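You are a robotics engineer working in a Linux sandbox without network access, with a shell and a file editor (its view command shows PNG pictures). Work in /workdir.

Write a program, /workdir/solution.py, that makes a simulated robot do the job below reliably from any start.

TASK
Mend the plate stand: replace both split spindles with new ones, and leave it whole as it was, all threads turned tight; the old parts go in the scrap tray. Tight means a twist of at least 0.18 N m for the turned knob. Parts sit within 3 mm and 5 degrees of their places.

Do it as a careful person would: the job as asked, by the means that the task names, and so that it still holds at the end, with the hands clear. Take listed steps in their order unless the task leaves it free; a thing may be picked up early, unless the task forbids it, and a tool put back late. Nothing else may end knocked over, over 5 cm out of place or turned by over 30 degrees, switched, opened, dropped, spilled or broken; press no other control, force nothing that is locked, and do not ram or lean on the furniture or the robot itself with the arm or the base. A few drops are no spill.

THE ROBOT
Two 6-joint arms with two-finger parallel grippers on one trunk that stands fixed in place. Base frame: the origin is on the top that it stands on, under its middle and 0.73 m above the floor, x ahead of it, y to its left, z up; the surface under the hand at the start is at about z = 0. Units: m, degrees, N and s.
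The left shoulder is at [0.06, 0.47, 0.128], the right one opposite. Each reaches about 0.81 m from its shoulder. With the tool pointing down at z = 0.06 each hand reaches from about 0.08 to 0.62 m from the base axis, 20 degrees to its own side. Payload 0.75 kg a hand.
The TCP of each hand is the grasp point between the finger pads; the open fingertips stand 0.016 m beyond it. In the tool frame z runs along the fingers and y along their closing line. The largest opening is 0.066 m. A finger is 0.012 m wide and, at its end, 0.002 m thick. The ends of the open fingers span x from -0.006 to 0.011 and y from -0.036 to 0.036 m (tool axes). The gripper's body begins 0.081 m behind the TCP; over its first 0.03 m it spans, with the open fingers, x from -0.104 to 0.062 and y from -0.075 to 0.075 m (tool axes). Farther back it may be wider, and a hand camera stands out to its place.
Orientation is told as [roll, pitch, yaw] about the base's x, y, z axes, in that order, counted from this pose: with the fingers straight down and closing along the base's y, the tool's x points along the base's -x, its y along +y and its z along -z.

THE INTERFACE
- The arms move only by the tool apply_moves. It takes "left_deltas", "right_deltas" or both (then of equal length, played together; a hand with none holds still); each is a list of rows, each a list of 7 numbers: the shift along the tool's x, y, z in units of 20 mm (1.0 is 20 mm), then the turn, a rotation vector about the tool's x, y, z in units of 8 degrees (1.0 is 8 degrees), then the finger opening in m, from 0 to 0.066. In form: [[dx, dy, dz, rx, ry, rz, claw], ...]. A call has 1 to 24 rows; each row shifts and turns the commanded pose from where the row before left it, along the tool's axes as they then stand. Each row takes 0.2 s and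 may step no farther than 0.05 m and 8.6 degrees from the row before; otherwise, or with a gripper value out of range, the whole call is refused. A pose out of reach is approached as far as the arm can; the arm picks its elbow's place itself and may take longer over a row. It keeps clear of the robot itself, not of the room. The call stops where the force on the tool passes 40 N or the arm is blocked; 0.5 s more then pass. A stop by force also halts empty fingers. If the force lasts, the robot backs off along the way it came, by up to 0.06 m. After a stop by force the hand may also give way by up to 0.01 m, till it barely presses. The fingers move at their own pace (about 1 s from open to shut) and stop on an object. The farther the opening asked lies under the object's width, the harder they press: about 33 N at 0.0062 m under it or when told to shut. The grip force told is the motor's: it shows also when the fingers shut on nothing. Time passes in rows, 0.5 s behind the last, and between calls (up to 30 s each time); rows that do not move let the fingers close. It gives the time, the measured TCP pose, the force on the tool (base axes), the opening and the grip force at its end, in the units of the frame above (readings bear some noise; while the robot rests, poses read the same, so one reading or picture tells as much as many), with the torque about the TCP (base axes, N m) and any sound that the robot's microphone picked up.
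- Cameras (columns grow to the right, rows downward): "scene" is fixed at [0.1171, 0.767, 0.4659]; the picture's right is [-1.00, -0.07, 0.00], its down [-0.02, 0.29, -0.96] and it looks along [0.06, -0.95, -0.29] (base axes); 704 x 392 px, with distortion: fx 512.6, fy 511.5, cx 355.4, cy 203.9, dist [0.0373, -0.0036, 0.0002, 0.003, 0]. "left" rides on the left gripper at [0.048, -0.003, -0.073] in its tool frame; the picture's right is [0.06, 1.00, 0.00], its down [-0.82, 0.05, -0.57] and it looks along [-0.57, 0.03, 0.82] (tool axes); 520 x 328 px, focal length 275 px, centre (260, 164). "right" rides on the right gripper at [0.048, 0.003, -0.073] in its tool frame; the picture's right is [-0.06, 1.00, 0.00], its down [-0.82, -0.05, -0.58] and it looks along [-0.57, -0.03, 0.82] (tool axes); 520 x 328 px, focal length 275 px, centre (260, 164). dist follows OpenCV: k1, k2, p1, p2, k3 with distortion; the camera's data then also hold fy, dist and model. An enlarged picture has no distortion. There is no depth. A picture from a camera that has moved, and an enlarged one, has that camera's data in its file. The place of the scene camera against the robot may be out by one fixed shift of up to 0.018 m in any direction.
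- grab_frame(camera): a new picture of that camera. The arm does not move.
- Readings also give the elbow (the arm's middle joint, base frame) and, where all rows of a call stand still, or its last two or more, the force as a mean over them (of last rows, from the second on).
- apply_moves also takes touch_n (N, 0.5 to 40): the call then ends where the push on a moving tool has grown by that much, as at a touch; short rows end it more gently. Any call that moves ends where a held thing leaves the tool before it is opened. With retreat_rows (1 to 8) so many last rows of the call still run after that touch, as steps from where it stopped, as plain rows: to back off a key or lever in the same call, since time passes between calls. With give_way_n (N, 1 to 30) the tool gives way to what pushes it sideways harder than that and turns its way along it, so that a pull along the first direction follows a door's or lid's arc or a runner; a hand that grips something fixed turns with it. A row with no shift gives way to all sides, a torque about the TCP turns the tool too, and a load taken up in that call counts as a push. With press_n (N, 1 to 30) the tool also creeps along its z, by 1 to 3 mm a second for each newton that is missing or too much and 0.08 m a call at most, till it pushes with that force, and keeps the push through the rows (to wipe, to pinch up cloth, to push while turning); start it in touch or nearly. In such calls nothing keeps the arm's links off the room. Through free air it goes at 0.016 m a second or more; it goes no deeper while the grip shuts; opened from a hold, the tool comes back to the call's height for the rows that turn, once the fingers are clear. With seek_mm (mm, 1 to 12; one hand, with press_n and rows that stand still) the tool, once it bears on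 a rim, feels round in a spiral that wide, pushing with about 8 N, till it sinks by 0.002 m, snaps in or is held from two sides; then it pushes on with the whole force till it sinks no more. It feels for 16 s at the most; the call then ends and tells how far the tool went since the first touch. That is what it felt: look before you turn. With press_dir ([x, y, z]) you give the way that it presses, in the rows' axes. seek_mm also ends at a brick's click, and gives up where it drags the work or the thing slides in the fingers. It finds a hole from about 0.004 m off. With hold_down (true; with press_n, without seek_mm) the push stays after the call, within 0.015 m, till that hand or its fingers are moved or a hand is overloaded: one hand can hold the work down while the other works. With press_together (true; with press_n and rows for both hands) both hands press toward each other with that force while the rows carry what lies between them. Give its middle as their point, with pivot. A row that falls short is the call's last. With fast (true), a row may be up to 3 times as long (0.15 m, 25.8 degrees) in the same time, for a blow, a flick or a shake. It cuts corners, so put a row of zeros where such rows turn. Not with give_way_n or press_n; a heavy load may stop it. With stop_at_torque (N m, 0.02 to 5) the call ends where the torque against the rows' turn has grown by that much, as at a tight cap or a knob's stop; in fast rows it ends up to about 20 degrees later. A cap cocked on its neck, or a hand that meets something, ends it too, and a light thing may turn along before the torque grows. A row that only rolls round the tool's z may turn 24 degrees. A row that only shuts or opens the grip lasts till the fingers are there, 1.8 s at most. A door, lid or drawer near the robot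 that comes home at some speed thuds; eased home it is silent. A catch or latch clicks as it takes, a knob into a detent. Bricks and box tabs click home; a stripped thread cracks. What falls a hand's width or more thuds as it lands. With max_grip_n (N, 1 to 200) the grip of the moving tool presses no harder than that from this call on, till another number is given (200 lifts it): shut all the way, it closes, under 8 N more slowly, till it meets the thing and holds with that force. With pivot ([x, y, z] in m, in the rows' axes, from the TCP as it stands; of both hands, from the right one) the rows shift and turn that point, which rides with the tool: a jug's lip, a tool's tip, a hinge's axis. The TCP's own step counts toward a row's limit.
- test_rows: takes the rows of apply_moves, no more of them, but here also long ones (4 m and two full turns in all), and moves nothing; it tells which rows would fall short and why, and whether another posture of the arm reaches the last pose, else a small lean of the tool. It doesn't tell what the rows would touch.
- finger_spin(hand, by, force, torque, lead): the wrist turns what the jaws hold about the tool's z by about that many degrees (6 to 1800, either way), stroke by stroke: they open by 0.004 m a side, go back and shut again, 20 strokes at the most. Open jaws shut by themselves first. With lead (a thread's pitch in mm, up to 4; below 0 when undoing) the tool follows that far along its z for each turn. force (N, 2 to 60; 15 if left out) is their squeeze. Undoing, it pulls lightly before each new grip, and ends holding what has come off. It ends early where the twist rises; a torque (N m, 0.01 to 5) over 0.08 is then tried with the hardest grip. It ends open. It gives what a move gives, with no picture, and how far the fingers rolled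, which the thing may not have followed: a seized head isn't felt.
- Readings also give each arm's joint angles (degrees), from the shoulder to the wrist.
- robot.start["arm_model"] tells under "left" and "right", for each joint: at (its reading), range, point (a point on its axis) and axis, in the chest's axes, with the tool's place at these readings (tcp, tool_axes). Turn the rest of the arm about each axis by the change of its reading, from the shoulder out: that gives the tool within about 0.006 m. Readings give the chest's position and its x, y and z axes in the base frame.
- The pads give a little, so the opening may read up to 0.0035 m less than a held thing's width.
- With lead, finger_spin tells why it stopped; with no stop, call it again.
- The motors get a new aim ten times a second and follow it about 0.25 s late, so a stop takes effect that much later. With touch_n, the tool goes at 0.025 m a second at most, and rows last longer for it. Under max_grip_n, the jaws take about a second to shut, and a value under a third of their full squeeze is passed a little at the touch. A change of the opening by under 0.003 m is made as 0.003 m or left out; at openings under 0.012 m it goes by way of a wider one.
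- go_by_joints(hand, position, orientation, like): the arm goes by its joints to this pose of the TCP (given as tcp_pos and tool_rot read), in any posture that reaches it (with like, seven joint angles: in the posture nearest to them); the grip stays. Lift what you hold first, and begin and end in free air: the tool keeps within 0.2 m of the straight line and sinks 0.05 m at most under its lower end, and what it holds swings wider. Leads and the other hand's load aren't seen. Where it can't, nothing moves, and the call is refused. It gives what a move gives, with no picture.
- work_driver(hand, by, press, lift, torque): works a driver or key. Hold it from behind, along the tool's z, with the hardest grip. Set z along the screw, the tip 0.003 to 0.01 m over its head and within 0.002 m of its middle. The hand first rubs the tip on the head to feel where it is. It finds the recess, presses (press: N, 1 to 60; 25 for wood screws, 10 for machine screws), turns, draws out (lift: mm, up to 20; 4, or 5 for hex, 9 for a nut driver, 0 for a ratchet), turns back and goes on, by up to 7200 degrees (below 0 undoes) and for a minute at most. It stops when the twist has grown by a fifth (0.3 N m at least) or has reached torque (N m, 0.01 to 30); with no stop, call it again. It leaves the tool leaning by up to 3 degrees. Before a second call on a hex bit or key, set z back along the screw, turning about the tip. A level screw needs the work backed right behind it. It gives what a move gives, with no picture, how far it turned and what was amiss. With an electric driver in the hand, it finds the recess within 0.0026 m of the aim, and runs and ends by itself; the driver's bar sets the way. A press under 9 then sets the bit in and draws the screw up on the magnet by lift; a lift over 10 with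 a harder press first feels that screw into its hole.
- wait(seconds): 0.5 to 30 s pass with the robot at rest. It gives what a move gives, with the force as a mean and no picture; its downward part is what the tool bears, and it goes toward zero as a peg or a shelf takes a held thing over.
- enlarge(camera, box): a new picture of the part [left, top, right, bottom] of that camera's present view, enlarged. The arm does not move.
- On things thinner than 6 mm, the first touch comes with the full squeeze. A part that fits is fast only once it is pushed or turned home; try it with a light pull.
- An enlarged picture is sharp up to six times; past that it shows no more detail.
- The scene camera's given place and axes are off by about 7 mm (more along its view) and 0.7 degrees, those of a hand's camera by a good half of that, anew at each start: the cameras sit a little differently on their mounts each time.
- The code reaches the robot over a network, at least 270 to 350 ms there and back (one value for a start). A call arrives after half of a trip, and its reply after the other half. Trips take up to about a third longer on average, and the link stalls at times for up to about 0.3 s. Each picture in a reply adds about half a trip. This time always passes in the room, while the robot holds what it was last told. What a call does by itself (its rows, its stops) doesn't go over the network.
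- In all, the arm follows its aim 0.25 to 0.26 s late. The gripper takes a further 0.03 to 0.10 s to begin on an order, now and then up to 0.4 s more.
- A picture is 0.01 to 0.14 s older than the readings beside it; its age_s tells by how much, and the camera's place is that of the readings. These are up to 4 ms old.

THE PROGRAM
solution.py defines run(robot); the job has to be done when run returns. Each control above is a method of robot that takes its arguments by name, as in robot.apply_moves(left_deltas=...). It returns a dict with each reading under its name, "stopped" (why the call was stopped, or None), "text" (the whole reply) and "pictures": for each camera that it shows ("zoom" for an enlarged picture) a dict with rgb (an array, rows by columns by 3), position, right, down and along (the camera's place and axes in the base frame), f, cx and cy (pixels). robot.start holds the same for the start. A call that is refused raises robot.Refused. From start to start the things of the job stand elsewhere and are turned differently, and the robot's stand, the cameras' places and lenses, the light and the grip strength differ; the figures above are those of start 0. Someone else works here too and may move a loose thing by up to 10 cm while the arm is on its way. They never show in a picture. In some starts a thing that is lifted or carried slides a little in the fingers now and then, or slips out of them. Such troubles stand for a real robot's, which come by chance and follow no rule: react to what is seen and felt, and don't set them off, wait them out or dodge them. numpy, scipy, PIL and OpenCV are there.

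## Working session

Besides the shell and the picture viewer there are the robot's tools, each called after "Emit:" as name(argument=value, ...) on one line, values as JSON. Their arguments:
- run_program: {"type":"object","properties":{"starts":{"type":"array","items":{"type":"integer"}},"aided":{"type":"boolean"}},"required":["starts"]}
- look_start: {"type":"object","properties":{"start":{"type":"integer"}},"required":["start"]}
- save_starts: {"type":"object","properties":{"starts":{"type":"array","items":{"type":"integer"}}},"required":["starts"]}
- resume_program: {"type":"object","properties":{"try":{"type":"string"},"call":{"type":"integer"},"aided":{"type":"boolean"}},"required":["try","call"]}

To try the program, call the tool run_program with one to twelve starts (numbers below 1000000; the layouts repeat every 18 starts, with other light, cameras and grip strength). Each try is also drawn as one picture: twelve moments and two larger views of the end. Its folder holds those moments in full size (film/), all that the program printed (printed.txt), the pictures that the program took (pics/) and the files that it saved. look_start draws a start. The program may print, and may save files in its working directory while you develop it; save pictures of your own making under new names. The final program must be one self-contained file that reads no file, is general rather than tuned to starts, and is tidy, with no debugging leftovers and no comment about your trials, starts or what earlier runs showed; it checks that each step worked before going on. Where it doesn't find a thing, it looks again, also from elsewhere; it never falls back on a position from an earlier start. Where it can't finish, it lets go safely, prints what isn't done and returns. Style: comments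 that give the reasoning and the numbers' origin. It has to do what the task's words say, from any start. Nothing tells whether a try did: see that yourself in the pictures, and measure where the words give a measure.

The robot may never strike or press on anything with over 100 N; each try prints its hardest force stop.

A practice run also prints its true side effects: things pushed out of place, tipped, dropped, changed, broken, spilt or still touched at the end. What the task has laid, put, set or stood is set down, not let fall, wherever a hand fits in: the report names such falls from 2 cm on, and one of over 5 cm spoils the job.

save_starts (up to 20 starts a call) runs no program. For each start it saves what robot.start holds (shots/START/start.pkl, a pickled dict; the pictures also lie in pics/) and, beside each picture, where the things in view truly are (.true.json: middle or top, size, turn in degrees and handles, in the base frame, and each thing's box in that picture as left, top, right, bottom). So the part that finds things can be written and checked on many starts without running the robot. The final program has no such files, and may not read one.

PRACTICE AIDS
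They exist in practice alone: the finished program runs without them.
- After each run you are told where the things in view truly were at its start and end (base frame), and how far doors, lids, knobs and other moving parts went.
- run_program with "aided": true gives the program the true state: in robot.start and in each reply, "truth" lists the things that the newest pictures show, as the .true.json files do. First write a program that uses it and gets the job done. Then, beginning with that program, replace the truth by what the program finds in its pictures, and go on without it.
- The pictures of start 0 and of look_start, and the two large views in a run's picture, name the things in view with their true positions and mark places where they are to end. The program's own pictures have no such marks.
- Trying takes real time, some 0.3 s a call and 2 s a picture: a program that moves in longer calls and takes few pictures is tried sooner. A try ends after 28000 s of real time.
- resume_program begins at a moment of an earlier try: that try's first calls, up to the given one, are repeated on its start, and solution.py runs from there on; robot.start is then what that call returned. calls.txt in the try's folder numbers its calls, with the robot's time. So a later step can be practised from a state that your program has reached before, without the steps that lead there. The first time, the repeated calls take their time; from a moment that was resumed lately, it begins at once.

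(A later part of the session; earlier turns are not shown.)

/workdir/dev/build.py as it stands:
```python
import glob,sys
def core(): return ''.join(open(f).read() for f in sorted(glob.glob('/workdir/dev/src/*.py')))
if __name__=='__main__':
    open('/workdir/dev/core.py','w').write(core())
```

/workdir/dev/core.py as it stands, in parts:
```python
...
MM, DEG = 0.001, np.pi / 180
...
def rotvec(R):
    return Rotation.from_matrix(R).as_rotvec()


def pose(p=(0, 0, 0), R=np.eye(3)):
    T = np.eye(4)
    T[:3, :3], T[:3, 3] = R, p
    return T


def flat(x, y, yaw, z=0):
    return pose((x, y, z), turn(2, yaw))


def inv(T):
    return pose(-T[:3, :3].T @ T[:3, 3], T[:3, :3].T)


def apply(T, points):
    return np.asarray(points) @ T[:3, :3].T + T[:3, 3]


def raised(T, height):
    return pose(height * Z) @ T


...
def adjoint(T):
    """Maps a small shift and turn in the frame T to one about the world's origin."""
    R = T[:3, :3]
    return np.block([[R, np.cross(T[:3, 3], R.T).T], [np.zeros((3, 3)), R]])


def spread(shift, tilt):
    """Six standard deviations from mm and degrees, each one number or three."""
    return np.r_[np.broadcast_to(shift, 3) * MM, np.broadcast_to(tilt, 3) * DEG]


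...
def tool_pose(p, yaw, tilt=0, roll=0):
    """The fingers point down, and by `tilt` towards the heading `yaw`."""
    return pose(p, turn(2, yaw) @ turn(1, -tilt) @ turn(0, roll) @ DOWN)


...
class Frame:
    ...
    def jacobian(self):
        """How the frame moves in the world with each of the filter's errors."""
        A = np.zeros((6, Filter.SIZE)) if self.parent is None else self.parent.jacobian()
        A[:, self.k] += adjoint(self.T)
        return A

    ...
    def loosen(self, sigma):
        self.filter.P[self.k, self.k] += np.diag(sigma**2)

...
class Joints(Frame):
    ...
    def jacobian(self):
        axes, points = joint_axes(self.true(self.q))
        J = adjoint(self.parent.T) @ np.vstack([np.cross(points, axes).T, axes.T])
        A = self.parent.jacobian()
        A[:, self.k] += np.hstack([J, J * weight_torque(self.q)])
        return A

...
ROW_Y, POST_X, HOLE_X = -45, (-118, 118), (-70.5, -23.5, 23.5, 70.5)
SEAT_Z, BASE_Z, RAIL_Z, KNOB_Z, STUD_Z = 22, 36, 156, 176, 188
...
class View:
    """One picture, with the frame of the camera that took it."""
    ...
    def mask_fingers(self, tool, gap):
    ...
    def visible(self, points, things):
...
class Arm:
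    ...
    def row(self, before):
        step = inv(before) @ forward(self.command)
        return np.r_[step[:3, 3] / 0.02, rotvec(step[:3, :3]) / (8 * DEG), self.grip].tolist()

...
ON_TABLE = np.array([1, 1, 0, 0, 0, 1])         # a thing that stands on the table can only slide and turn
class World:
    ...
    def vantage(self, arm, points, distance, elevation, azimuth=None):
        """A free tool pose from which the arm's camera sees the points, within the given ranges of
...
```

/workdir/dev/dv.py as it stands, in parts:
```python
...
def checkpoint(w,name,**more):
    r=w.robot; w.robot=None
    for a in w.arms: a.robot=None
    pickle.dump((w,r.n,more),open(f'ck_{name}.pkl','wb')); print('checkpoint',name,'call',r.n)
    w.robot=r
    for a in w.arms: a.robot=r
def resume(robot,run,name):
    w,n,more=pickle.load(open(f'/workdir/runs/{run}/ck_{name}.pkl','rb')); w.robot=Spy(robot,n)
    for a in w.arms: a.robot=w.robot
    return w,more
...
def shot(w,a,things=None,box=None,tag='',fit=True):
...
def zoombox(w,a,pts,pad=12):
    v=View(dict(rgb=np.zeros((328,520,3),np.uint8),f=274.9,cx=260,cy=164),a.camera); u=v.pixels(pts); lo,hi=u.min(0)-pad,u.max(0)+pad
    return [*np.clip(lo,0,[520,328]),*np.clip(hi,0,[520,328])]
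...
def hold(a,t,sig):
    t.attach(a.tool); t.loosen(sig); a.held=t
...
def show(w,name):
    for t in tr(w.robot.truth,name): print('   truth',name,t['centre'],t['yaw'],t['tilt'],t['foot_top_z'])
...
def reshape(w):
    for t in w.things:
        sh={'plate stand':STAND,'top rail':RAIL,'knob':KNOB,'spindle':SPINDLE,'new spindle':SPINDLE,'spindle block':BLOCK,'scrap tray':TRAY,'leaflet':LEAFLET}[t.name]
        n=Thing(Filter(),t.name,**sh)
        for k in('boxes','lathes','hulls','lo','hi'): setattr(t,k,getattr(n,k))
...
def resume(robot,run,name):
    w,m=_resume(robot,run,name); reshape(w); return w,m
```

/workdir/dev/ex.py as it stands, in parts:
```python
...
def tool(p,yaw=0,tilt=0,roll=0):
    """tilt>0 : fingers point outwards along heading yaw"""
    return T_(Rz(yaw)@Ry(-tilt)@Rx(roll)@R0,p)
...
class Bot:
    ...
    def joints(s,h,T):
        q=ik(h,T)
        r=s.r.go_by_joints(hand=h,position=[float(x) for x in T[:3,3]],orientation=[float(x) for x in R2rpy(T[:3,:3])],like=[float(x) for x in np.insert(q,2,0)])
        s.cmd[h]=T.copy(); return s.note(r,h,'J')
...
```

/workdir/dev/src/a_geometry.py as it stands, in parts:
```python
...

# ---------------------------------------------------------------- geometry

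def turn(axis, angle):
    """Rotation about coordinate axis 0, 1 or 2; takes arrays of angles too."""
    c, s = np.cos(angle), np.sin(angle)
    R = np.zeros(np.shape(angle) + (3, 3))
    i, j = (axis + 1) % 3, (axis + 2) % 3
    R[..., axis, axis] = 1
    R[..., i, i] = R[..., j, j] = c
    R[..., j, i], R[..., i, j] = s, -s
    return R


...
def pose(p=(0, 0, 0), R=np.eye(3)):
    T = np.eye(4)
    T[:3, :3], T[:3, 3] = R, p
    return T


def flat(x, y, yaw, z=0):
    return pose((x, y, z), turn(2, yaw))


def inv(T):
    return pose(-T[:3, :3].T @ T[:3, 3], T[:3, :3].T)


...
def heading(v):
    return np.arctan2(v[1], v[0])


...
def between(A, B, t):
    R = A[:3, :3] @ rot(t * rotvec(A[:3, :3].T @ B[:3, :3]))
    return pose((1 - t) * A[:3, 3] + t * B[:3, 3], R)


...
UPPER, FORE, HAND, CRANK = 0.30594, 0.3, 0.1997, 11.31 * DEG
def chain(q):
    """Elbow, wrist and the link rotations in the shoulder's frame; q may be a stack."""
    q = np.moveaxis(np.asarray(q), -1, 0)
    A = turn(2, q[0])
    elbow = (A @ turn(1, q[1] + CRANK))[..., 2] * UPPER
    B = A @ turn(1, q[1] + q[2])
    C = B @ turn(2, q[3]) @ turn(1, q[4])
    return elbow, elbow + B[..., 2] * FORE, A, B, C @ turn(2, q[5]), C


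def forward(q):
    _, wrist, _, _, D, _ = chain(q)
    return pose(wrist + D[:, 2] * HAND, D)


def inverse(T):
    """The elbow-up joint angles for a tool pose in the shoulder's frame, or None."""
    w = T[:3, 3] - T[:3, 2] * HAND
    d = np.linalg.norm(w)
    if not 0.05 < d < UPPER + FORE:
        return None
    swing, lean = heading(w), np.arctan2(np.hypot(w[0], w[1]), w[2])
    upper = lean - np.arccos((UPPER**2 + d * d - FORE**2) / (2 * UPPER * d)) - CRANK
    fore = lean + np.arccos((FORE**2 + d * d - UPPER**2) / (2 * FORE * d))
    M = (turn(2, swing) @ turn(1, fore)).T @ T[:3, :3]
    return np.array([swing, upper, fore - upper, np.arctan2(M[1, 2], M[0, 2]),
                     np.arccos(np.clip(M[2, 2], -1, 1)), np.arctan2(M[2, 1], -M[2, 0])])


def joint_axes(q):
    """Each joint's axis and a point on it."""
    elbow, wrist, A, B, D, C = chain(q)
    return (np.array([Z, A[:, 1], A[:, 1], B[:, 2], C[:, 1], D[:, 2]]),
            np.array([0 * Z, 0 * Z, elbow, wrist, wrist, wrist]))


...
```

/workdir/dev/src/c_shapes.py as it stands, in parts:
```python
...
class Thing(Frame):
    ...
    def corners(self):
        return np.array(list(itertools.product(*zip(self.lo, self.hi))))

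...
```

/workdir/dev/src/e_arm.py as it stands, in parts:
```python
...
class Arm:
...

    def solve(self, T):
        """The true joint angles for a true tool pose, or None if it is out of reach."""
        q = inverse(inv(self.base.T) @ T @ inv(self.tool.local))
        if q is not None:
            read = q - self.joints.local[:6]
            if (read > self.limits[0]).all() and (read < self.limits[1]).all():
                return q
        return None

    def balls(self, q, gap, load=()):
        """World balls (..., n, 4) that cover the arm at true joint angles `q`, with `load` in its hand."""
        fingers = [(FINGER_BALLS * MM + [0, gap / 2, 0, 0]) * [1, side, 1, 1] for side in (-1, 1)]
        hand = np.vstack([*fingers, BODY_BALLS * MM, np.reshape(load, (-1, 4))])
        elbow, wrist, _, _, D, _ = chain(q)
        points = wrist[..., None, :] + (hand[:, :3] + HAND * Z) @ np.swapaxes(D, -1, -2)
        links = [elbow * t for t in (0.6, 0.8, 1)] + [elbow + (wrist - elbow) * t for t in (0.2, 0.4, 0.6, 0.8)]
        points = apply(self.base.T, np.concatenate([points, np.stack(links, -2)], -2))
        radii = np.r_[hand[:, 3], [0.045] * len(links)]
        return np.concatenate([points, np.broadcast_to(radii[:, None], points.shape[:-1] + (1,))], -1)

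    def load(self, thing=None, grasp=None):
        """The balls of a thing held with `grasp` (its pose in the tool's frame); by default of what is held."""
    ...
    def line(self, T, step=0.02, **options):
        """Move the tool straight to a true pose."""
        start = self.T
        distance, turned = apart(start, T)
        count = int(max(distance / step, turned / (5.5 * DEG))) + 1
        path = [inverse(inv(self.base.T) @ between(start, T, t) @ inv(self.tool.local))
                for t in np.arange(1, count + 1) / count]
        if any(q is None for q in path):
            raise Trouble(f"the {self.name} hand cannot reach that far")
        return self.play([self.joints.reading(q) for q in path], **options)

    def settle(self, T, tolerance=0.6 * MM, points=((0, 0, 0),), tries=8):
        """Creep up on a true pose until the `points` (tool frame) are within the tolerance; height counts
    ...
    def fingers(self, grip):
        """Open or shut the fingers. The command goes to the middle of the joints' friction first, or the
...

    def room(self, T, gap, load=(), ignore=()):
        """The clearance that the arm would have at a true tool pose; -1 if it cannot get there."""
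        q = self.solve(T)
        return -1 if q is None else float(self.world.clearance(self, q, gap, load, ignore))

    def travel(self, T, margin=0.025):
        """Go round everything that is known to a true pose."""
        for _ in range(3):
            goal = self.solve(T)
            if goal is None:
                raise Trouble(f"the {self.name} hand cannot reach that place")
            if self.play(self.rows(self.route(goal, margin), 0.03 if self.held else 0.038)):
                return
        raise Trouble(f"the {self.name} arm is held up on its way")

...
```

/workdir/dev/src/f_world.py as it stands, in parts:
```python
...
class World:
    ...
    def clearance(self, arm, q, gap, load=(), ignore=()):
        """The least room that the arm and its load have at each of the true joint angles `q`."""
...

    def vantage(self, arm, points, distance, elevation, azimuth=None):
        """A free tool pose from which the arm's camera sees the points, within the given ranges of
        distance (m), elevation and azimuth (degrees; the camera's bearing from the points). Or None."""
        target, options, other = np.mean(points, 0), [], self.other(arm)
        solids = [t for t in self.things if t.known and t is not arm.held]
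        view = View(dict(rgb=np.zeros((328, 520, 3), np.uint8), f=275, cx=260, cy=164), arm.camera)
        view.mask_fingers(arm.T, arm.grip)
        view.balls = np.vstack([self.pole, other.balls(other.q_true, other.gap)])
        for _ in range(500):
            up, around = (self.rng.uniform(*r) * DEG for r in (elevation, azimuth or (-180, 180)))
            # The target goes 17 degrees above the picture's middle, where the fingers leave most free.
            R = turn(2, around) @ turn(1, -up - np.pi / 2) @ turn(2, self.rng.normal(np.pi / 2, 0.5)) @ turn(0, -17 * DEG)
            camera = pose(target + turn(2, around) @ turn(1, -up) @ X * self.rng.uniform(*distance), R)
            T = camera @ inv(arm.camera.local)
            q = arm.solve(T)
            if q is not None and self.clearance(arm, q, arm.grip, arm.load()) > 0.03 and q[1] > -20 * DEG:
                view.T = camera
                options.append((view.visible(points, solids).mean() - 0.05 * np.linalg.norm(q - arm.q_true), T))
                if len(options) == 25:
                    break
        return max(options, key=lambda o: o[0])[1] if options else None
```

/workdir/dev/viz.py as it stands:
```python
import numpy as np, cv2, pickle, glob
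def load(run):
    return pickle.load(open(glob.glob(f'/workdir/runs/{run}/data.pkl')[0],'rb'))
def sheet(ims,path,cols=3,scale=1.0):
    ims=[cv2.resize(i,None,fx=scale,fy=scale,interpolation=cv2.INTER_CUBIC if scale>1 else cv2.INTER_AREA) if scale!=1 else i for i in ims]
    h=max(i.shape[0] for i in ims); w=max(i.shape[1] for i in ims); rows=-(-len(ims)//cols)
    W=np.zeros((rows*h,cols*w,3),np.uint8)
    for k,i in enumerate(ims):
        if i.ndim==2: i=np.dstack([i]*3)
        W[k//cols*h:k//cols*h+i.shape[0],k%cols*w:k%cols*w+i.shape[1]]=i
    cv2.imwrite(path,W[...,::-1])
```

View /workdir/pics/s.jpg

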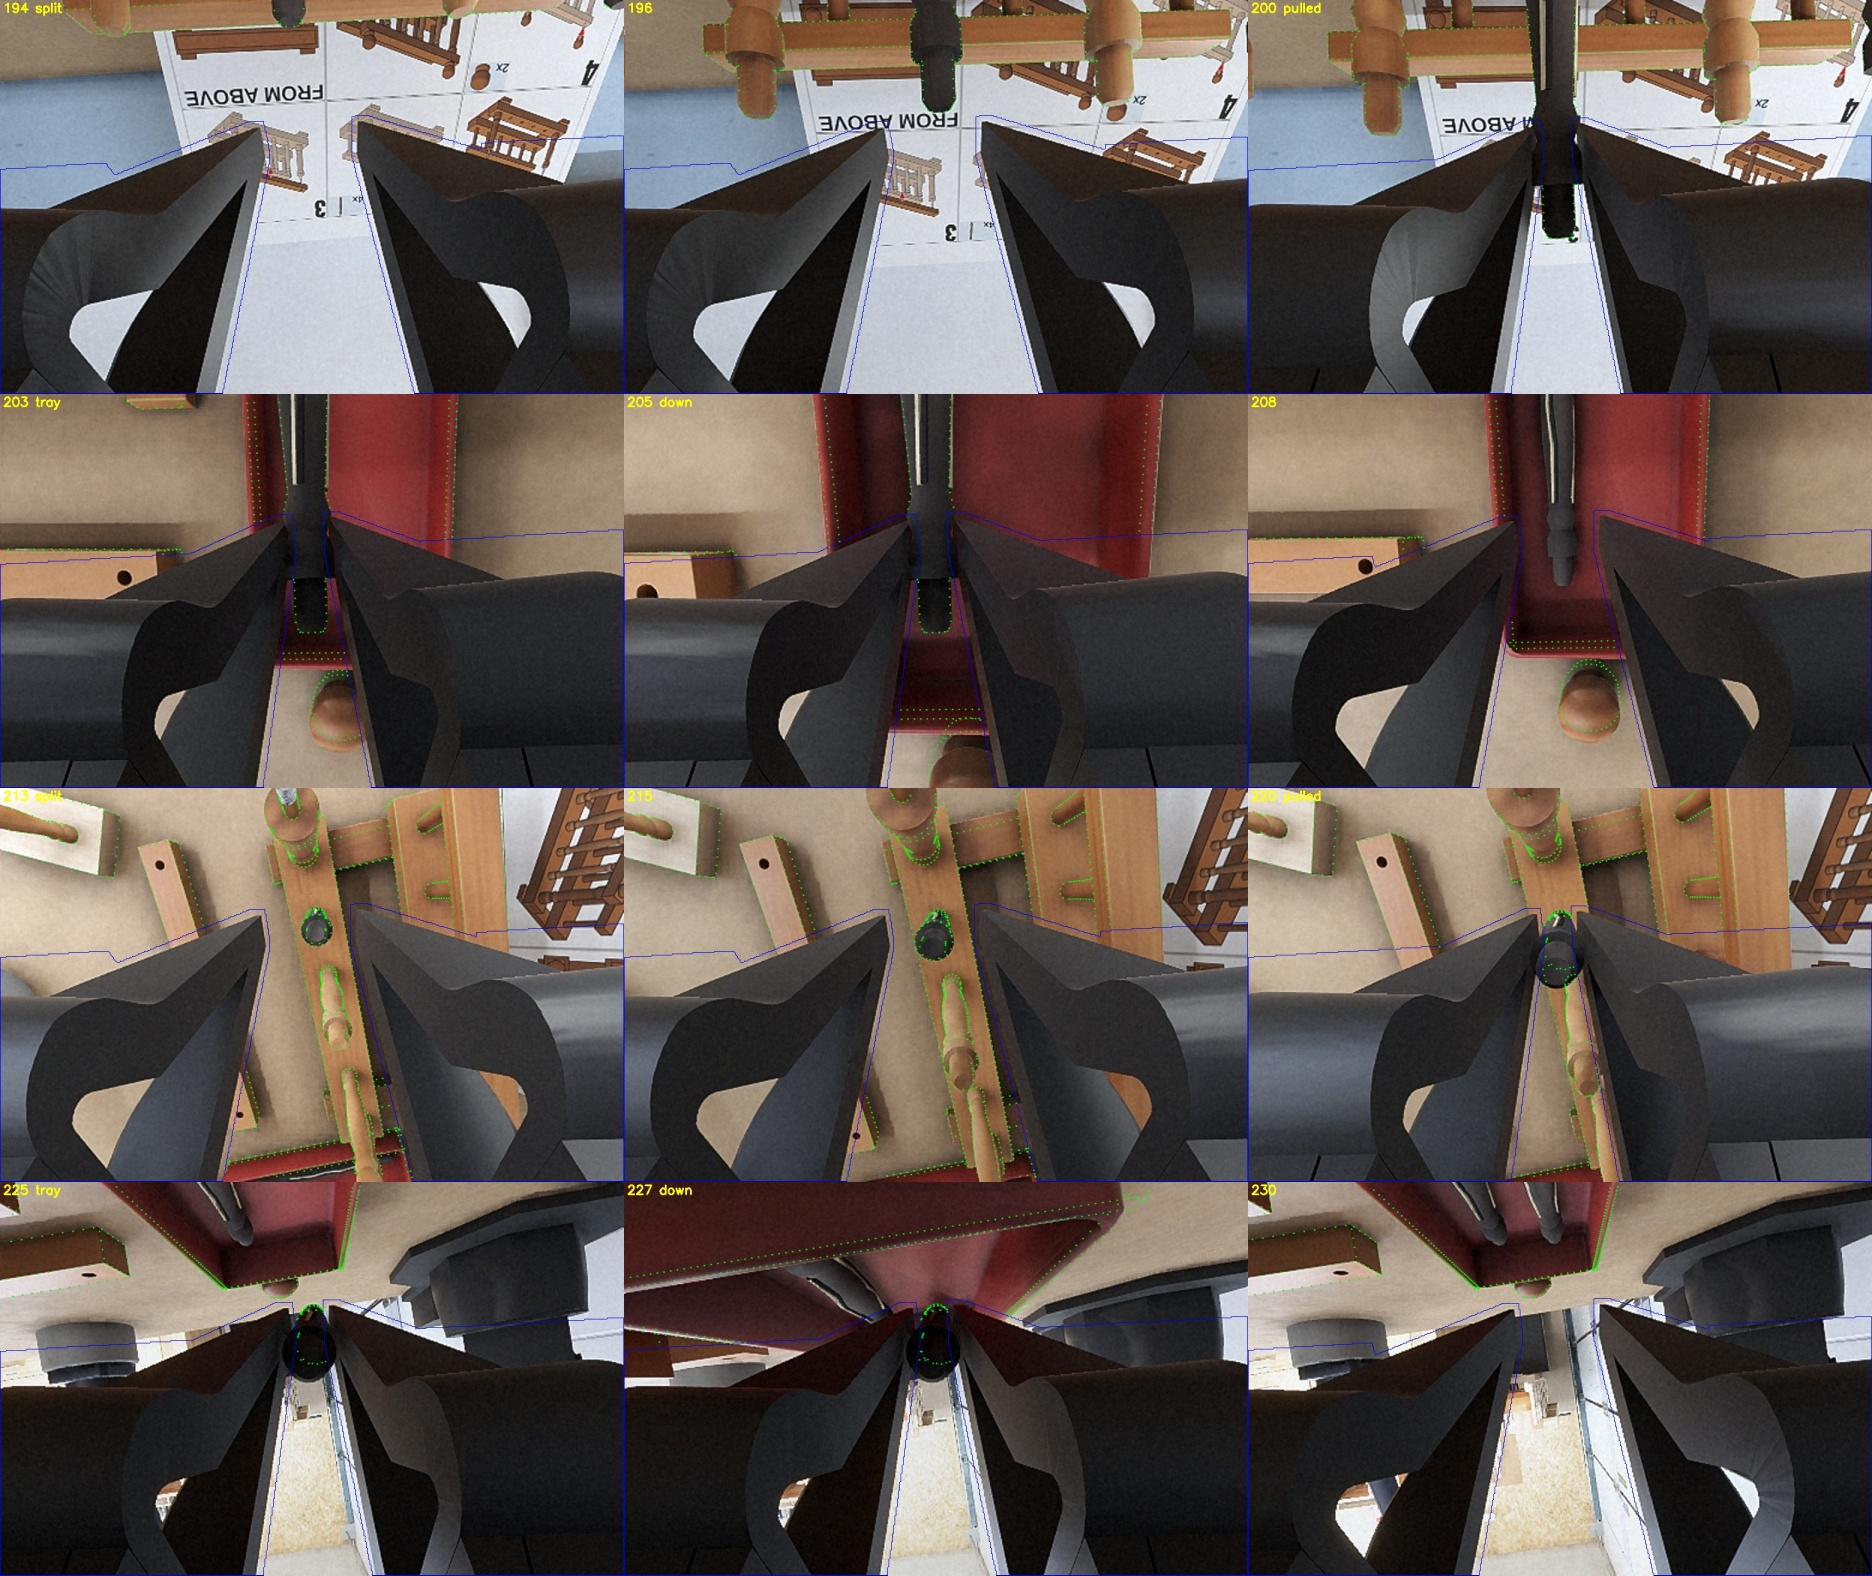

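```bash
cd /workdir; cat > solution.py <<'E'
import sys; sys.path.insert(0,'/workdir/dev')
from dv import *
def run(robot):
    w,_=resume(robot,'019_start0','g'); L,R=w.arms; r=w.rail
    w.row[0].known=w.row[2].known=False
    tp=w.tray.p
    R.fingers(.066)
    for k,(d,el) in enumerate((((.2,.24),(80,89)),((.2,.25),(40,55)))):
        T=w.vantage(R,apply(w.tray.T,w.tray.corners()),d,el)
        if T is not None: R.travel(T); shot(w,R,[w.stand,r,*w.row],tag='tray')
    H=lambda i:w.stand.T@pose(np.array([HOLE_X[i],ROW_Y,BASE_Z])*MM)
    ring=lambda i:apply(H(i),np.array([(x,y,0.001) for x in(-.008,.008) for y in(-.008,.008)]))
    T=w.vantage(R,ring(2),(.13,.17),(30,60),(150,230)); print(T)
    R.travel(T); shot(w,R,tag='hole'); shot(w,R,box=zoombox(w,R,ring(2),25),fit=False)
    checkpoint(w,'h')
    s=w.spares[1]; i=2
    best=None; t0=time.time()
    for _ in range(1500):
        t=w.rng.uniform(-35,35)*DEG; G=tool_pose(apply(s.T,[0,0,.128]),w.rng.uniform(-np.pi,np.pi),t)@pose((-.002,0,-.004))
        c=min(L.room(G,.028,ignore=[s]),L.room(raised(G,.03),.013,ignore=[s]))
        if c<.005: continue
        g=inv(G)@s.T
        for _ in range(8):
            P=w.stand.T@flat(HOLE_X[i]*MM,ROW_Y*MM,w.rng.uniform(-np.pi,np.pi),SEAT_Z*MM); c2=min(L.room(P@inv(g),.025,ignore=[s]),L.room(raised(P@inv(g),.04),.025,ignore=[s]))
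            sc=min(c,.012)+min(c2,.012)-.02*abs(t)
            if c2>.002 and(best is None or sc>best[0]): best=(sc,G,P,c,c2,t/DEG)
    _,G,P,*info=best; print(time.time()-t0,info,L.solve(G)/DEG,L.solve(P@inv(inv(G)@s.T))/DEG); g=inv(G)@s.T; Pl=inv(w.stand.T)@P
    L.fingers(.028); L.travel(raised(s.T@inv(g),.06)); shot(w,L,tag='spare'); L.line(raised(s.T@inv(g),.035)); shot(w,L); L.line(s.T@inv(g),step=.008); print(L.settle(s.T@inv(g),.001))
    w.robot.loud=True; L.fingers(0); hold(L,s,spread(1,1)); L.line(raised(L.T,.03),step=.005); w.robot.loud=False; w.block.loosen(spread(1,.5)*ON_TABLE); shot(w,L,tag='pulled'); show(w,'spindle')
    at=lambda dz:raised(w.stand.T@Pl,dz)@inv(s.local)
    L.travel(at(.024)); shot(w,L,tag='over'); shot(w,R); tip=lambda:apply(s.local,[[0,0,0],[0,0,.1]])
    print(L.settle(at(.018),points=tip())); shot(w,R); shot(w,L); shot(w,R,box=zoombox(w,R,ring(2),25),fit=False); print(inv(w.stand.T@Pl)@s.T*1000)
    checkpoint(w,'i',Pl=Pl)
E
```

```text
(no output)
```

Emit:
resume_program(try="019_start0", call=232, aided=true)

```text
start 0: the program crashed; ended at 492 s after 5 calls; force stops 0; side effects: none; picture: runs/020_start0/film.png
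truly, at the start (base frame, m): plate stand middle [0.367, -0.047, 0.094], turned -90.0 degrees; top rail middle [0.322, -0.047, 0.166], turned -90.0 degrees; spindle middle [0.107, 0.15, 0.082], turned -118.0 degrees; spindle middle [0.322, -0.024, 0.096], turned -90.0 degrees; spindle middle [0.153, 0.126, 0.082], turned -18.0 degrees; spindle middle [0.322, -0.118, 0.096], turned -90.0 degrees; turned knob middle [0.322, 0.071, 0.193], turned -90.0 degrees; turned knob middle [0.322, -0.165, 0.193], turned -90.0 degrees; split spindle middle [0.322, 0.023, 0.096], turned -90.0 degrees; split spindle middle [0.322, -0.071, 0.096], turned -90.0 degrees; scrap tray top [0.26, -0.255, 0.004], turned -90.0 degrees; spindle block middle [0.13, 0.138, 0.011], turned -118.0 degrees; scrap tray middle [0.26, -0.255, 0.015], turned -90.0 degrees; plate stand leaflet middle [0.577, 0.017, 0.133], turned -93.0 degrees
truly, at the end (base frame, m): plate stand middle [0.369, -0.051, 0.094], turned -92.0 degrees; top rail middle [0.211, -0.03, 0.01], turned -91.0 degrees; spindle middle [0.107, 0.15, 0.082], turned -118.0 degrees; spindle middle [0.325, -0.027, 0.096], turned -92.0 degrees; spindle middle [0.153, 0.126, 0.082], turned -18.0 degrees; spindle middle [0.322, -0.12, 0.096], turned -92.0 degrees; turned knob middle [0.241, 0.246, 0.017], turned 12.0 degrees; turned knob middle [0.139, -0.252, 0.017], turned 126.0 degrees; split spindle middle [0.26, -0.269, 0.011], turned -87.0 degrees; split spindle middle [0.272, -0.24, 0.011], turned 91.0 degrees; scrap tray top [0.263, -0.256, 0.004], turned -90.0 degrees; scrap tray middle [0.263, -0.256, 0.015], turned -90.0 degrees; spindle block middle [0.13, 0.138, 0.011], turned -118.0 degrees; plate stand leaflet middle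 [0.577, 0.017, 0.133], turned -93.0 degrees
#235 pic tray right shift [-4.41 -2.73  1.47] sur 4.2 plate s:98/0.80
#237 pic tray right shift [-4.08 -4.51 -0.31] sur 3.9 plate s:119/0.78
None
Traceback (most recent call last):
  File "solution.py", line 14, in run
    R.travel(T); shot(w,R,tag='hole'); shot(w,R,box=zoombox(w,R,ring(2),25),fit=False)
    ~~~~~~~~^^^
  File "/workdir/dev/core.py", line 821, in travel
    goal = self.solve(T)
  File "/workdir/dev/core.py", line 703, in solve
    q = inverse(inv(self.base.T) @ T @ inv(self.tool.local))
                ~~~~~~~~~~~~~~~~~^~~
ValueError: matmul: Input operand 1 does not have enough dimensions (has 0, gufunc core with signature (n?,k),(k,m?)->(n?,m?) requires 1)
```

```bash
cd /workdir; python3 - <<'E'
p='dev/src/a_geometry.py'; s=open(p).read()
def rep(a,b):
    global s
    assert s.count(a)==1,(a,s.count(a)); s=s.replace(a,b)
rep('''# ---------------------------------------------------------------- geometry
''','''# ---------------------------------------------------------------- geometry
# Poses are 4 x 4 matrices. Most functions take stacks of them, so that many can be weighed at once.
''')
rep('''    """Rotation about coordinate axis 0, 1 or 2; takes arrays of angles too."""''','''    """Rotation about coordinate axis 0, 1 or 2."""''')
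rep('''    T = np.eye(4)
    T[:3, :3], T[:3, 3] = R, p
    return T''','''    T = np.zeros(np.broadcast_shapes(np.shape(p)[:-1], R.shape[:-2]) + (4, 4))
    T[..., :3, :3], T[..., :3, 3], T[..., 3, 3] = R, p, 1
    return T''')
rep('''    return pose((x, y, z), turn(2, yaw))''','''    return pose(np.stack(np.broadcast_arrays(x, y, z), -1), turn(2, yaw))''')
rep('''    return pose(-T[:3, :3].T @ T[:3, 3], T[:3, :3].T)''','''    return np.linalg.inv(T)''')
rep('''    return np.arctan2(v[1], v[0])''','''    return np.arctan2(v[..., 1], v[..., 0])''')
rep('''"""Elbow, wrist and the link rotations in the shoulder's frame; q may be a stack."""''','''"""Elbow, wrist and the link rotations in the shoulder's frame."""''')
rep("return pose(wrist + D[:, 2] * HAND, D)","return pose(wrist + D[..., 2] * HAND, D)")
a=s.index('def inverse(T)'); b=s.index('def joint_axes')
s=s[:a]+'''def inverse(T):
    """The elbow-up joint angles for a tool pose in the shoulder's frame; NaN where it is too far."""
    w = T[..., :3, 3] - T[..., :3, 2] * HAND
    d = np.linalg.norm(w, axis=-1)
    d = np.where((0.05 < d) & (d < UPPER + FORE), d, np.nan)
    swing, lean = heading(w), np.arccos(w[..., 2] / d)
    upper = lean - np.arccos((UPPER**2 + d * d - FORE**2) / (2 * UPPER * d)) - CRANK
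    fore = lean + np.arccos((FORE**2 + d * d - UPPER**2) / (2 * FORE * d))
    M = turn(1, -fore) @ turn(2, -swing) @ T[..., :3, :3]
    return np.stack([swing, upper, fore - upper, heading(M[..., 2]), np.arccos(np.clip(M[..., 2, 2], -1, 1)),
                     np.arctan2(M[..., 2, 1], -M[..., 2, 0])], -1)


'''+s[b:]
open(p,'w').write(s)

p='dev/src/e_arm.py'; s=open(p).read()
a=s.index('    def solve(self, T)'); b=s.index('    def balls(self, q')
s=s[:a]+'''    def solve(self, T):
        """The true joint angles for a true tool pose."""
        return inverse(inv(self.base.T) @ T @ inv(self.tool.local))

    def slack(self, q):
        """How far true joint angles keep from their limits; below zero out of reach."""
        read = q - self.joints.local[:6]
        return np.nan_to_num(np.minimum(read - self.limits[0], self.limits[1] - read).min(-1), nan=-1)

'''+s[b:]
rep('''        path = [inverse(inv(self.base.T) @ between(start, T, t) @ inv(self.tool.local))
                for t in np.arange(1, count + 1) / count]
        if any(q is None for q in path):''','''        path = self.solve(np.array([between(start, T, t) for t in np.arange(1, count + 1) / count]))
        if self.slack(path).min() < -1.5 * DEG:''')
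a=s.index('    def room(self'); b=s.index('    def travel(self')
s=s[:a]+'''    def room(self, T, gap, load=(), ignore=()):
        """How good true tool poses are, in m: the arm's clearance, or 3 mm for each degree that the
        joints keep from their limits if that is less. Below zero a pose cannot be taken."""
        q = self.solve(T).reshape(-1, 6)
        room = self.slack(q) * 3 * MM / DEG
        for some in np.array_split(np.flatnonzero(room > 0), (room > 0).sum() // 400 + 1):
            if len(some):
                room[some] = np.minimum(room[some], self.world.clearance(self, q[some], gap, load, ignore))
        return room.reshape(T.shape[:-2])

'''+s[b:]
rep('''            if goal is None:
''','''            if self.slack(goal) < -1.5 * DEG:
''')
open(p,'w').write(s)

p='dev/src/f_world.py'; s=open(p).read()
a=s.index('    def vantage(')
s=s[:a]+'''    def vantages(self, arm, points, distance, elevation, count=60):
        """Free tool poses from which the arm's camera faces the points, within the given ranges of
        distance (m) and elevation (degrees). Each comes with the camera's place and the share of the
        points that it sees."""
        n, rng, other = 12000, self.rng, self.other(arm)
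        bearing = turn(2, rng.uniform(-np.pi, np.pi, n)) @ turn(1, -rng.uniform(*elevation, n) * DEG)
        # The points go about 15 degrees above the picture's middle, where the fingers leave most free.
        R = (bearing @ turn(1, -np.pi / 2) @ turn(2, rng.uniform(-np.pi, np.pi, n))
             @ turn(1, rng.normal(0, 6 * DEG, n)) @ turn(0, rng.normal(-15 * DEG, 3 * DEG, n)))
        cameras = pose(np.mean(points, 0) + bearing[..., 0] * rng.uniform(*distance, (n, 1)), R)
        tools = cameras @ inv(arm.camera.local)
        free = np.flatnonzero(arm.slack(arm.solve(tools)) > 3 * DEG)[:1200]
        free = free[self.clearance(arm, arm.solve(tools[free]), arm.grip, arm.load()) > 0.025][:count] if len(free) else []
        view = View(dict(rgb=np.zeros((328, 520, 3), np.uint8), f=275, cx=260, cy=164), arm.camera)
        view.mask_fingers(arm.T, arm.grip)
        view.balls = np.vstack([self.pole, other.balls(other.q_true, other.gap)])
        for k in free:
            view.T = cameras[k]
            yield tools[k], cameras[k, :3, 3], view.visible(points, [t for t in self.things if t.known]).mean()
'''
open(p,'w').write(s)
E
python3 dev/build.py
cat >> dev/dv.py <<'E'
def vant(w,a,pts,d,el,f=lambda e:0):
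    o=[(s+f(e)-.03*np.linalg.norm(a.solve(T)-a.q_true),s,e,T) for T,e,s in w.vantages(a,pts,d,el)]
    b=max(o,key=lambda x:x[0]); print('vantage',len(o),b[1],b[2],a.solve(b[3])/DEG); return b[3]
E
python3 - <<'E'
s=open('/workdir/solution.py').read()
a=s.index('    for k,(d,el)'); b=s.index('    H=lambda')
s=s[:a]+s[b:]
s=s.replace("T=w.vantage(R,ring(2),(.13,.17),(30,60),(150,230)); print(T)","T=vant(w,R,ring(2),(.13,.2),(15,45))")
open('/workdir/solution.py','w').write(s)
E
python3 -c "
import sys,glob,cv2; sys.path.insert(0,'dev')
from viz import sheet
f=sorted(glob.glob('runs/020_start0/o*.jpg')); print(f)
sheet([cv2.imread(x)[...,::-1] for x in f],'pics/s.jpg',cols=2,scale=.8)"
```

```text
['runs/020_start0/o235.jpg', 'runs/020_start0/o237.jpg']
```

Emit:
resume_program(try="019_start0", call=232, aided=true)

```text
start 0: the program ran to its end; ended at 530 s after 23 calls; force stops 0; side effects: plates spindle2 is still touched; picture: runs/021_start0/film.png
truly, at the start (base frame, m): plate stand middle [0.367, -0.047, 0.094], turned -90.0 degrees; top rail middle [0.322, -0.047, 0.166], turned -90.0 degrees; spindle middle [0.107, 0.15, 0.082], turned -118.0 degrees; spindle middle [0.322, -0.024, 0.096], turned -90.0 degrees; spindle middle [0.153, 0.126, 0.082], turned -18.0 degrees; spindle middle [0.322, -0.118, 0.096], turned -90.0 degrees; turned knob middle [0.322, 0.071, 0.193], turned -90.0 degrees; turned knob middle [0.322, -0.165, 0.193], turned -90.0 degrees; split spindle middle [0.322, 0.023, 0.096], turned -90.0 degrees; split spindle middle [0.322, -0.071, 0.096], turned -90.0 degrees; scrap tray top [0.26, -0.255, 0.004], turned -90.0 degrees; spindle block middle [0.13, 0.138, 0.011], turned -118.0 degrees; scrap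 tray middle [0.26, -0.255, 0.015], turned -90.0 degrees; plate stand leaflet middle [0.577, 0.017, 0.133], turned -93.0 degrees
truly, at the end (base frame, m): plate stand middle [0.369, -0.051, 0.094], turned -92.0 degrees; top rail middle [0.211, -0.03, 0.01], turned -91.0 degrees; spindle middle [0.325, -0.027, 0.096], turned -92.0 degrees; spindle middle [0.323, -0.071, 0.112], turned 99.0 degrees; spindle middle [0.322, -0.12, 0.096], turned -92.0 degrees; split spindle middle [0.26, -0.269, 0.011], turned -87.0 degrees; scrap tray top [0.263, -0.256, 0.004], turned -90.0 degrees; scrap tray middle [0.263, -0.256, 0.015], turned -90.0 degrees; plate stand leaflet middle [0.577, 0.017, 0.133], turned -93.0 degrees; spindle block middle [0.13, 0.138, 0.011], turned -118.0 degrees
vantage 6 1.0 [ 0.16 -0.15  0.13] [ 72.55  -5.64 136.79 -78.17  21.59 148.04]
#235 pic hole right shift [-1.57 -2.27  0.5 ] sur 4.3 plate s:605/0.81
checkpoint h call 236
8.217339277267456 [array(0.03), array(0.01), -16.910247199072636] [-66.32   9.63  97.98 -12.86  84.97 -44.94] [ -61.41   43.61   40.5    -6.32   81.1  -159.58]
#239 pic spare left shift [-2.48  0.36  0.37] sur 2.1 plate s:137/0.77 top rai:34/0.84 knob:19/0.78 spindle:53/0.85 new spi:83/0.74 new spi:85/0.64
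#241 pic  left shift [-0.47 -0.13  0.3 ] sur 1.7 plate s:116/0.77 top rai:36/0.82 knob:18/0.80 spindle:50/0.86 new spi:84/0.74 new spi:95/0.67
0.0005856446385606121
   #244 512.0 apply_moves left  [0.1556, 0.1288, 0.1438] [0.7, 20.7, -14.0] F [0.6, -2.5, 0.1] [0.06, 0.1, 0.07] gap 0.0118 32.8  
   #245 514.3 apply_moves left  [0.1554, 0.1294, 0.1746] [0.5, 20.6, -14.1] F [-0.2, 0.9, -4.4] [-0.1, 0.02, -0.07] gap 0.0118 33.2  
#246 pic pulled left shift [-0.27 -0.35 -0.27] sur 2.9 plate s:93/0.76 top rai:22/0.55 knob:24/0.76 spindle:41/0.85 new spi:84/0.75 new spi:85/0.69
   truth spindle [0.107, 0.15, 0.082] -118.0 0 [0.008, 0.156]
   truth spindle [0.325, -0.027, 0.096] -92.0 0 [0.022, 0.17]
   truth spindle [0.153, 0.125, 0.113] -18.0 0 [0.039, 0.187]
   truth spindle [0.322, -0.12, 0.096] -92.0 0 [0.022, 0.17]
#249 pic over left shift [ 2.08  0.26 -0.51] sur 2.4 plate s:318/0.80 top rai:70/0.85 new spi:85/0.53
#250 pic  right shift [0.28 0.29 0.27] sur 2.7 plate s:541/0.82 new spi:66/0.62
0.00037765500756346316
#253 pic  right shift [ 0.16  0.16 -0.14] sur 2.2 plate s:535/0.82 new spi:73/0.62
#254 pic  left shift [-0.1  -0.59  0.87] sur 4.2 plate s:315/0.80 top rai:73/0.82 spindle:56/0.68 new spi:64/0.68
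[[ 999.99    1.24    4.5    -0.24]
 [  -1.22  999.99   -4.21    0.25]
 [  -4.51    4.21  999.98   17.11]
 [   0.      0.      0.   1000.  ]]
checkpoint i call 255
```

View /workdir/pics/s.jpg

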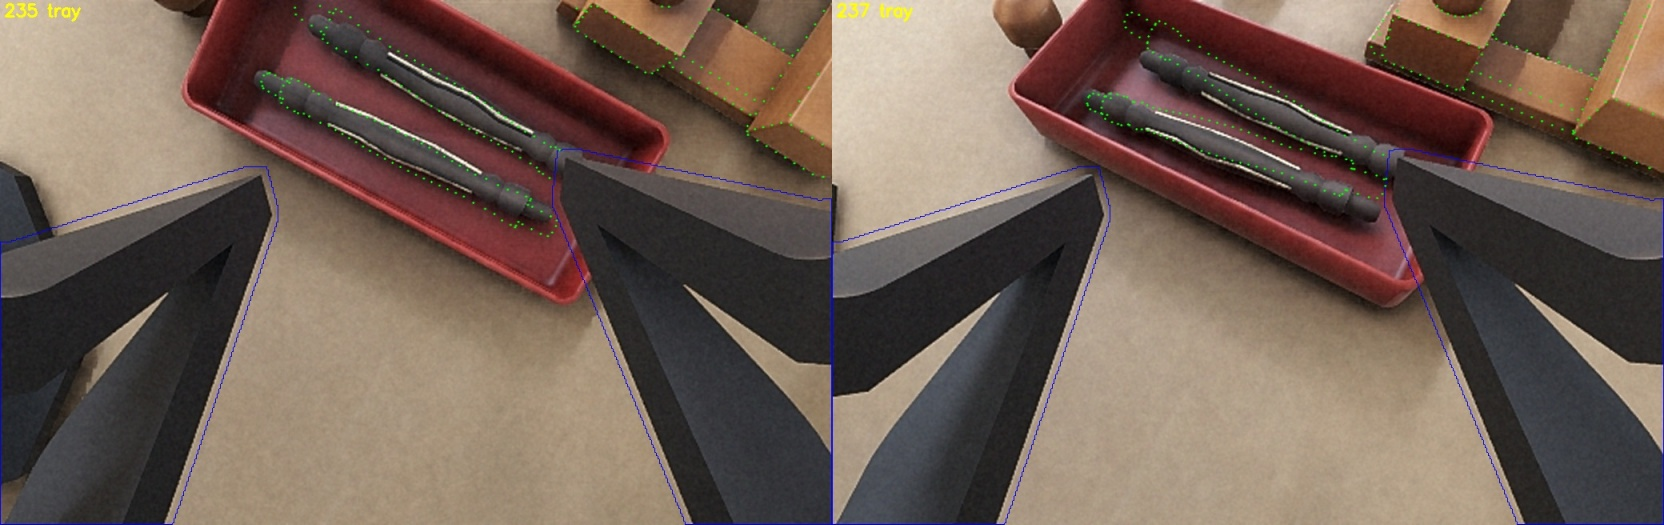

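```bash
cd /workdir; cat > dev/ov.py <<'E'
import sys,glob,cv2; sys.path.insert(0,'/workdir/dev')
from viz import sheet
run=glob.glob(f'/workdir/runs/{sys.argv[1]}*')[0]; cols=int(sys.argv[2]); sc=float(sys.argv[3]); sel=sys.argv[4:]
f=sorted(glob.glob(run+'/o*.jpg'))
if len(sel)==1 and '-' in sel[0]:
    a,b=map(int,sel[0].split('-')); f=[x for x in f if a<=int(x.split('/')[-1][1:-4].split('_')[0])<=b]
elif sel: f=[x for x in f if x.split('/')[-1][1:-4].lstrip('0') in sel]
ims=[cv2.imread(x)[...,::-1] for x in f]; ims=[cv2.resize(i,None,fx=min(1,1056/i.shape[1],656/i.shape[0]),fy=min(1,1056/i.shape[1],656/i.shape[0]),interpolation=cv2.INTER_AREA) for i in ims]
sheet(ims,'/workdir/pics/s.jpg',cols=cols,scale=sc); print(len(ims))
E
python3 dev/ov.py 021 2 .85 236 241 249 253 254 255
```

```text
6
```

View /workdir/pics/s.jpg

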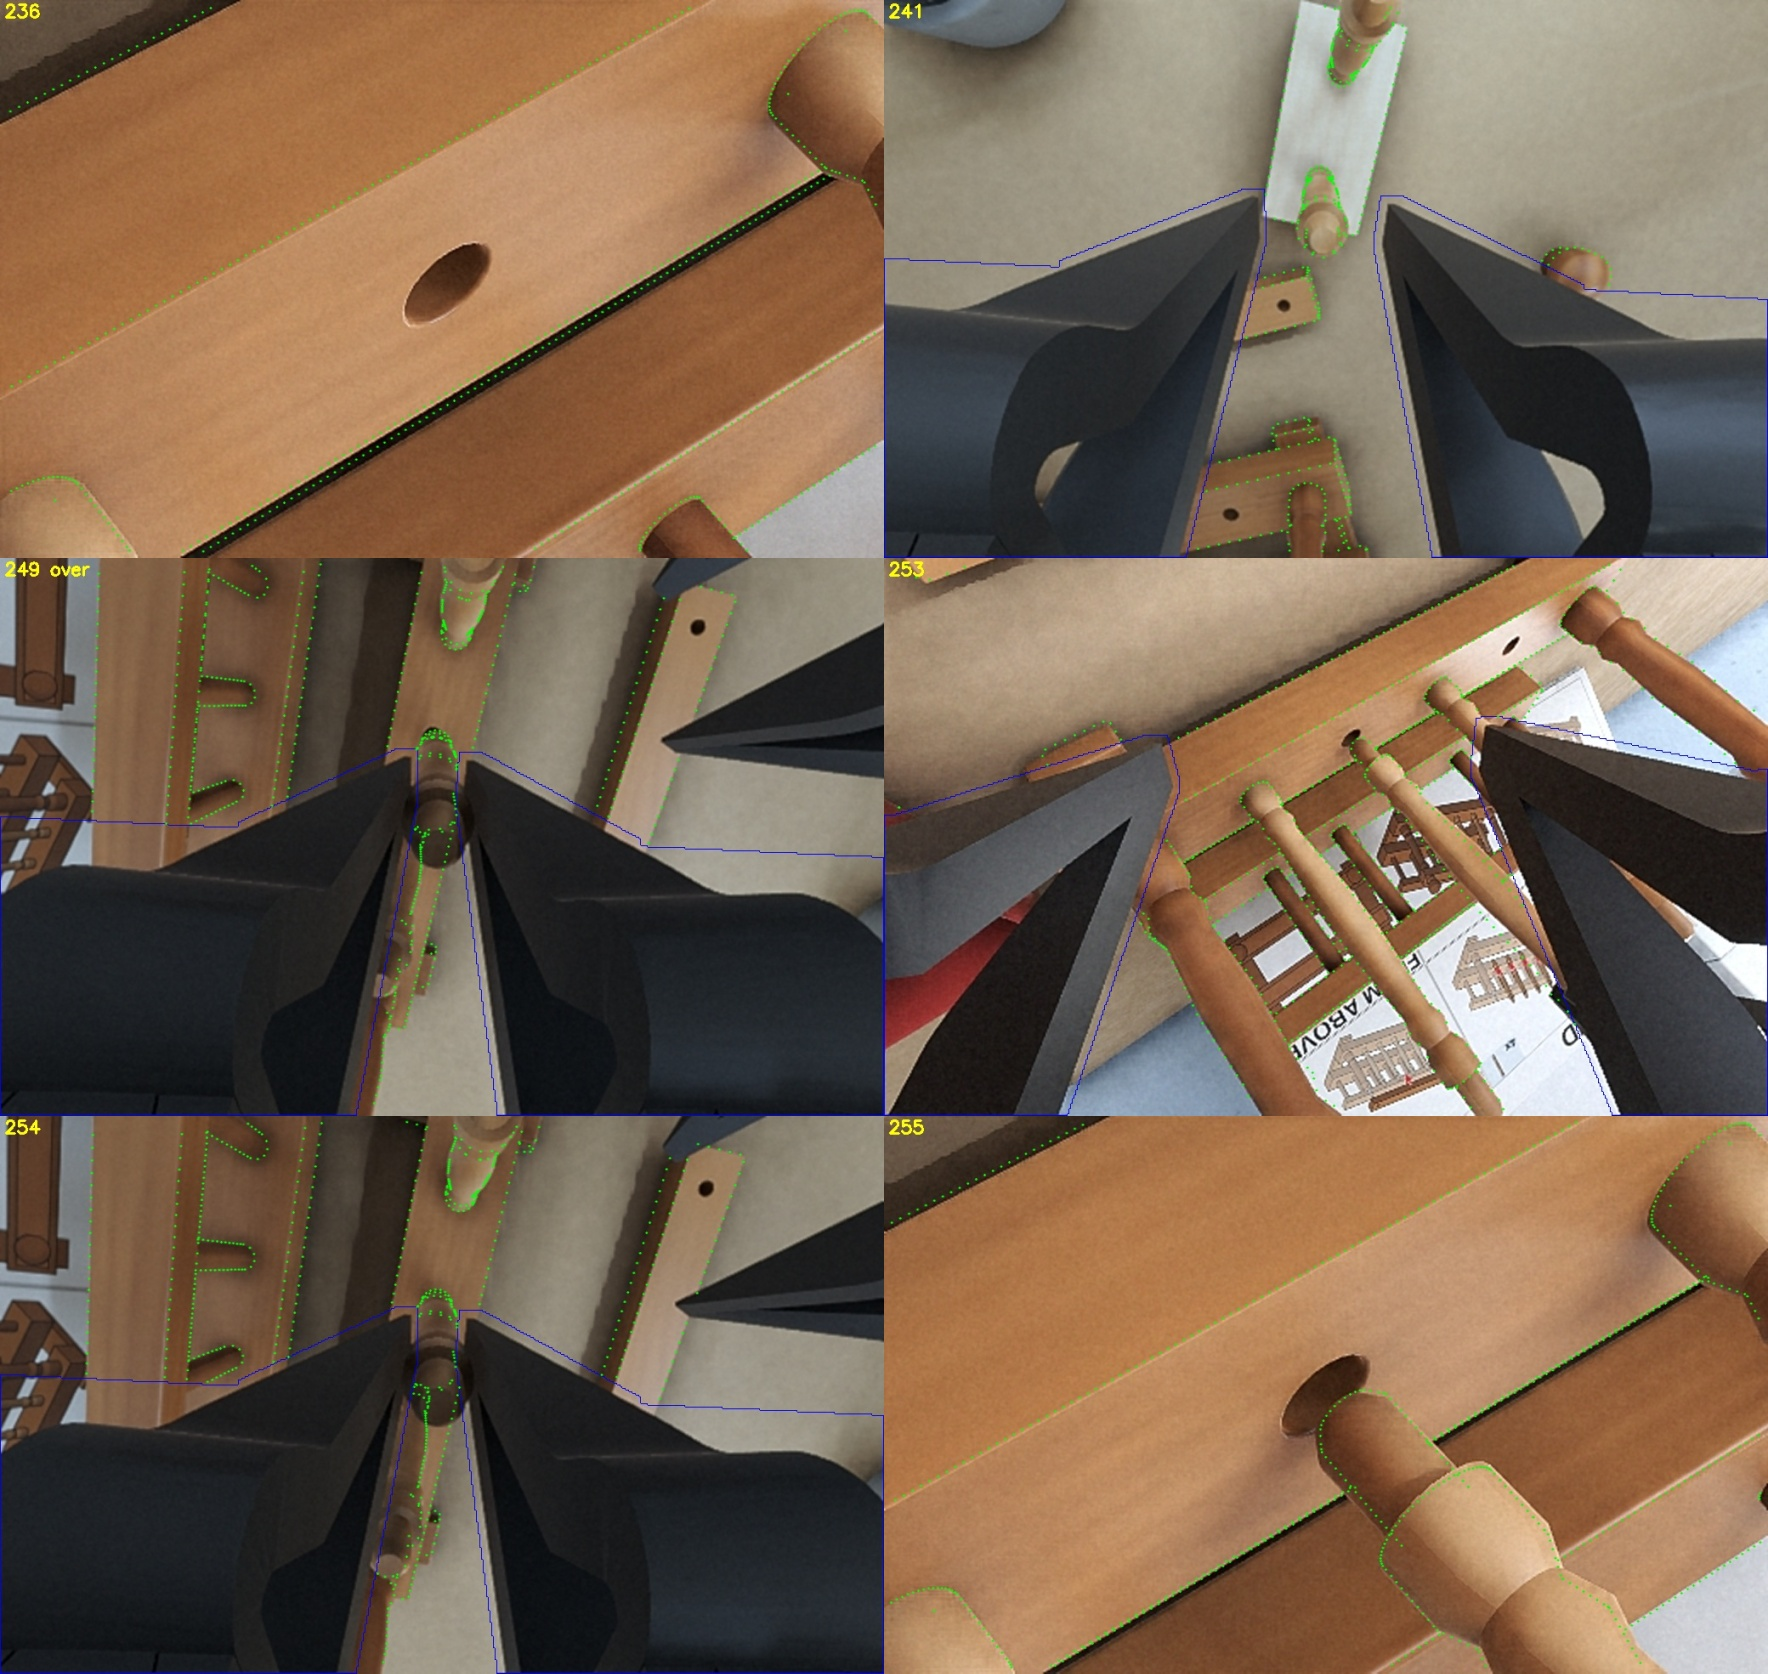

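```bash
cd /workdir; cat >> dev/dv.py <<'E'
def slacken(a,sig,at=(0,0,0)):
    """loosen the held thing about the TCP, in tool axes"""
    t=a.held; A=adjoint(inv(t.local)@pose(at)); t.filter.P[t.k,t.k]+=A@np.diag(sig**2)@A.T
def rel(w,t,ref,pt=(0,0,0)):
    p=apply(t.T,pt); A=t.jacobian()-ref.jacobian(); J=A[:3]+np.cross(A[3:].T,p).T; J=ref.T[:3,:3].T@J
    return np.sqrt(np.diag(J@w.filter.P@J.T))*1000
E
cat > solution.py <<'E'
import sys; sys.path.insert(0,'/workdir/dev')
from dv import *
def run(robot):
    w,m=resume(robot,'021_start0','i'); L,R=w.arms; r=w.rail; s=w.spares[1]; Pl=m['Pl']
    at=lambda dz,dx=0,dy=0:w.stand.T@pose(np.array([dx,dy,dz])*MM)@Pl@inv(s.local)
    tip=lambda:apply(s.local,[[0,0,0],[0,0,0],[0,0,.1]])
    def state(tag):
        D=inv(w.stand.T@pose(Pl[:3,3]))@s.T; print('  ',tag,'tip',D[:3,3]*1000,'lean',D[:2,2]/DEG,'sd',rel(w,s,w.stand),'F',L.force,'grasp',rotvec(s.local[:3,:3]@g0[:3,:3].T)/DEG)
    g0=s.local.copy(); th=[w.stand,s,w.row[1],w.row[3]]
    slacken(L,spread((1,.3,1),(1,3,1))); shot(w,R,th); shot(w,L,th); state('refit'); show(w,'spindle')
    for k,(dx,dy) in enumerate(((0,0),(1.2,0),(0,1.2),(-2,0),(0,-2),(3,0))):
        L.settle(at(17,dx,dy),points=tip()); shot(w,R,th); L.settle(at(17,dx,dy),points=tip()); state(f'try {dx} {dy}')
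        for dz in(13,10,7):
            L.line(at(dz,dx,dy),step=.0015,touching=True); state(dz)
        slacken(L,spread((.5,.2,.5),(.5,1,.5))); w.stand.loosen(spread(.5,.2)*ON_TABLE); shot(w,R,th); state('seen')
        if k==0: L.line(at(-1,dx,dy),step=.002,touching=True); state('home'); show(w,'spindle')
        L.line(at(19),step=.004); slacken(L,spread((.5,.2,.5),(.5,1,.5))); w.stand.loosen(spread(.5,.2)*ON_TABLE); shot(w,R,th); shot(w,L,th); state('out')
E
```

```text
(no output)
```

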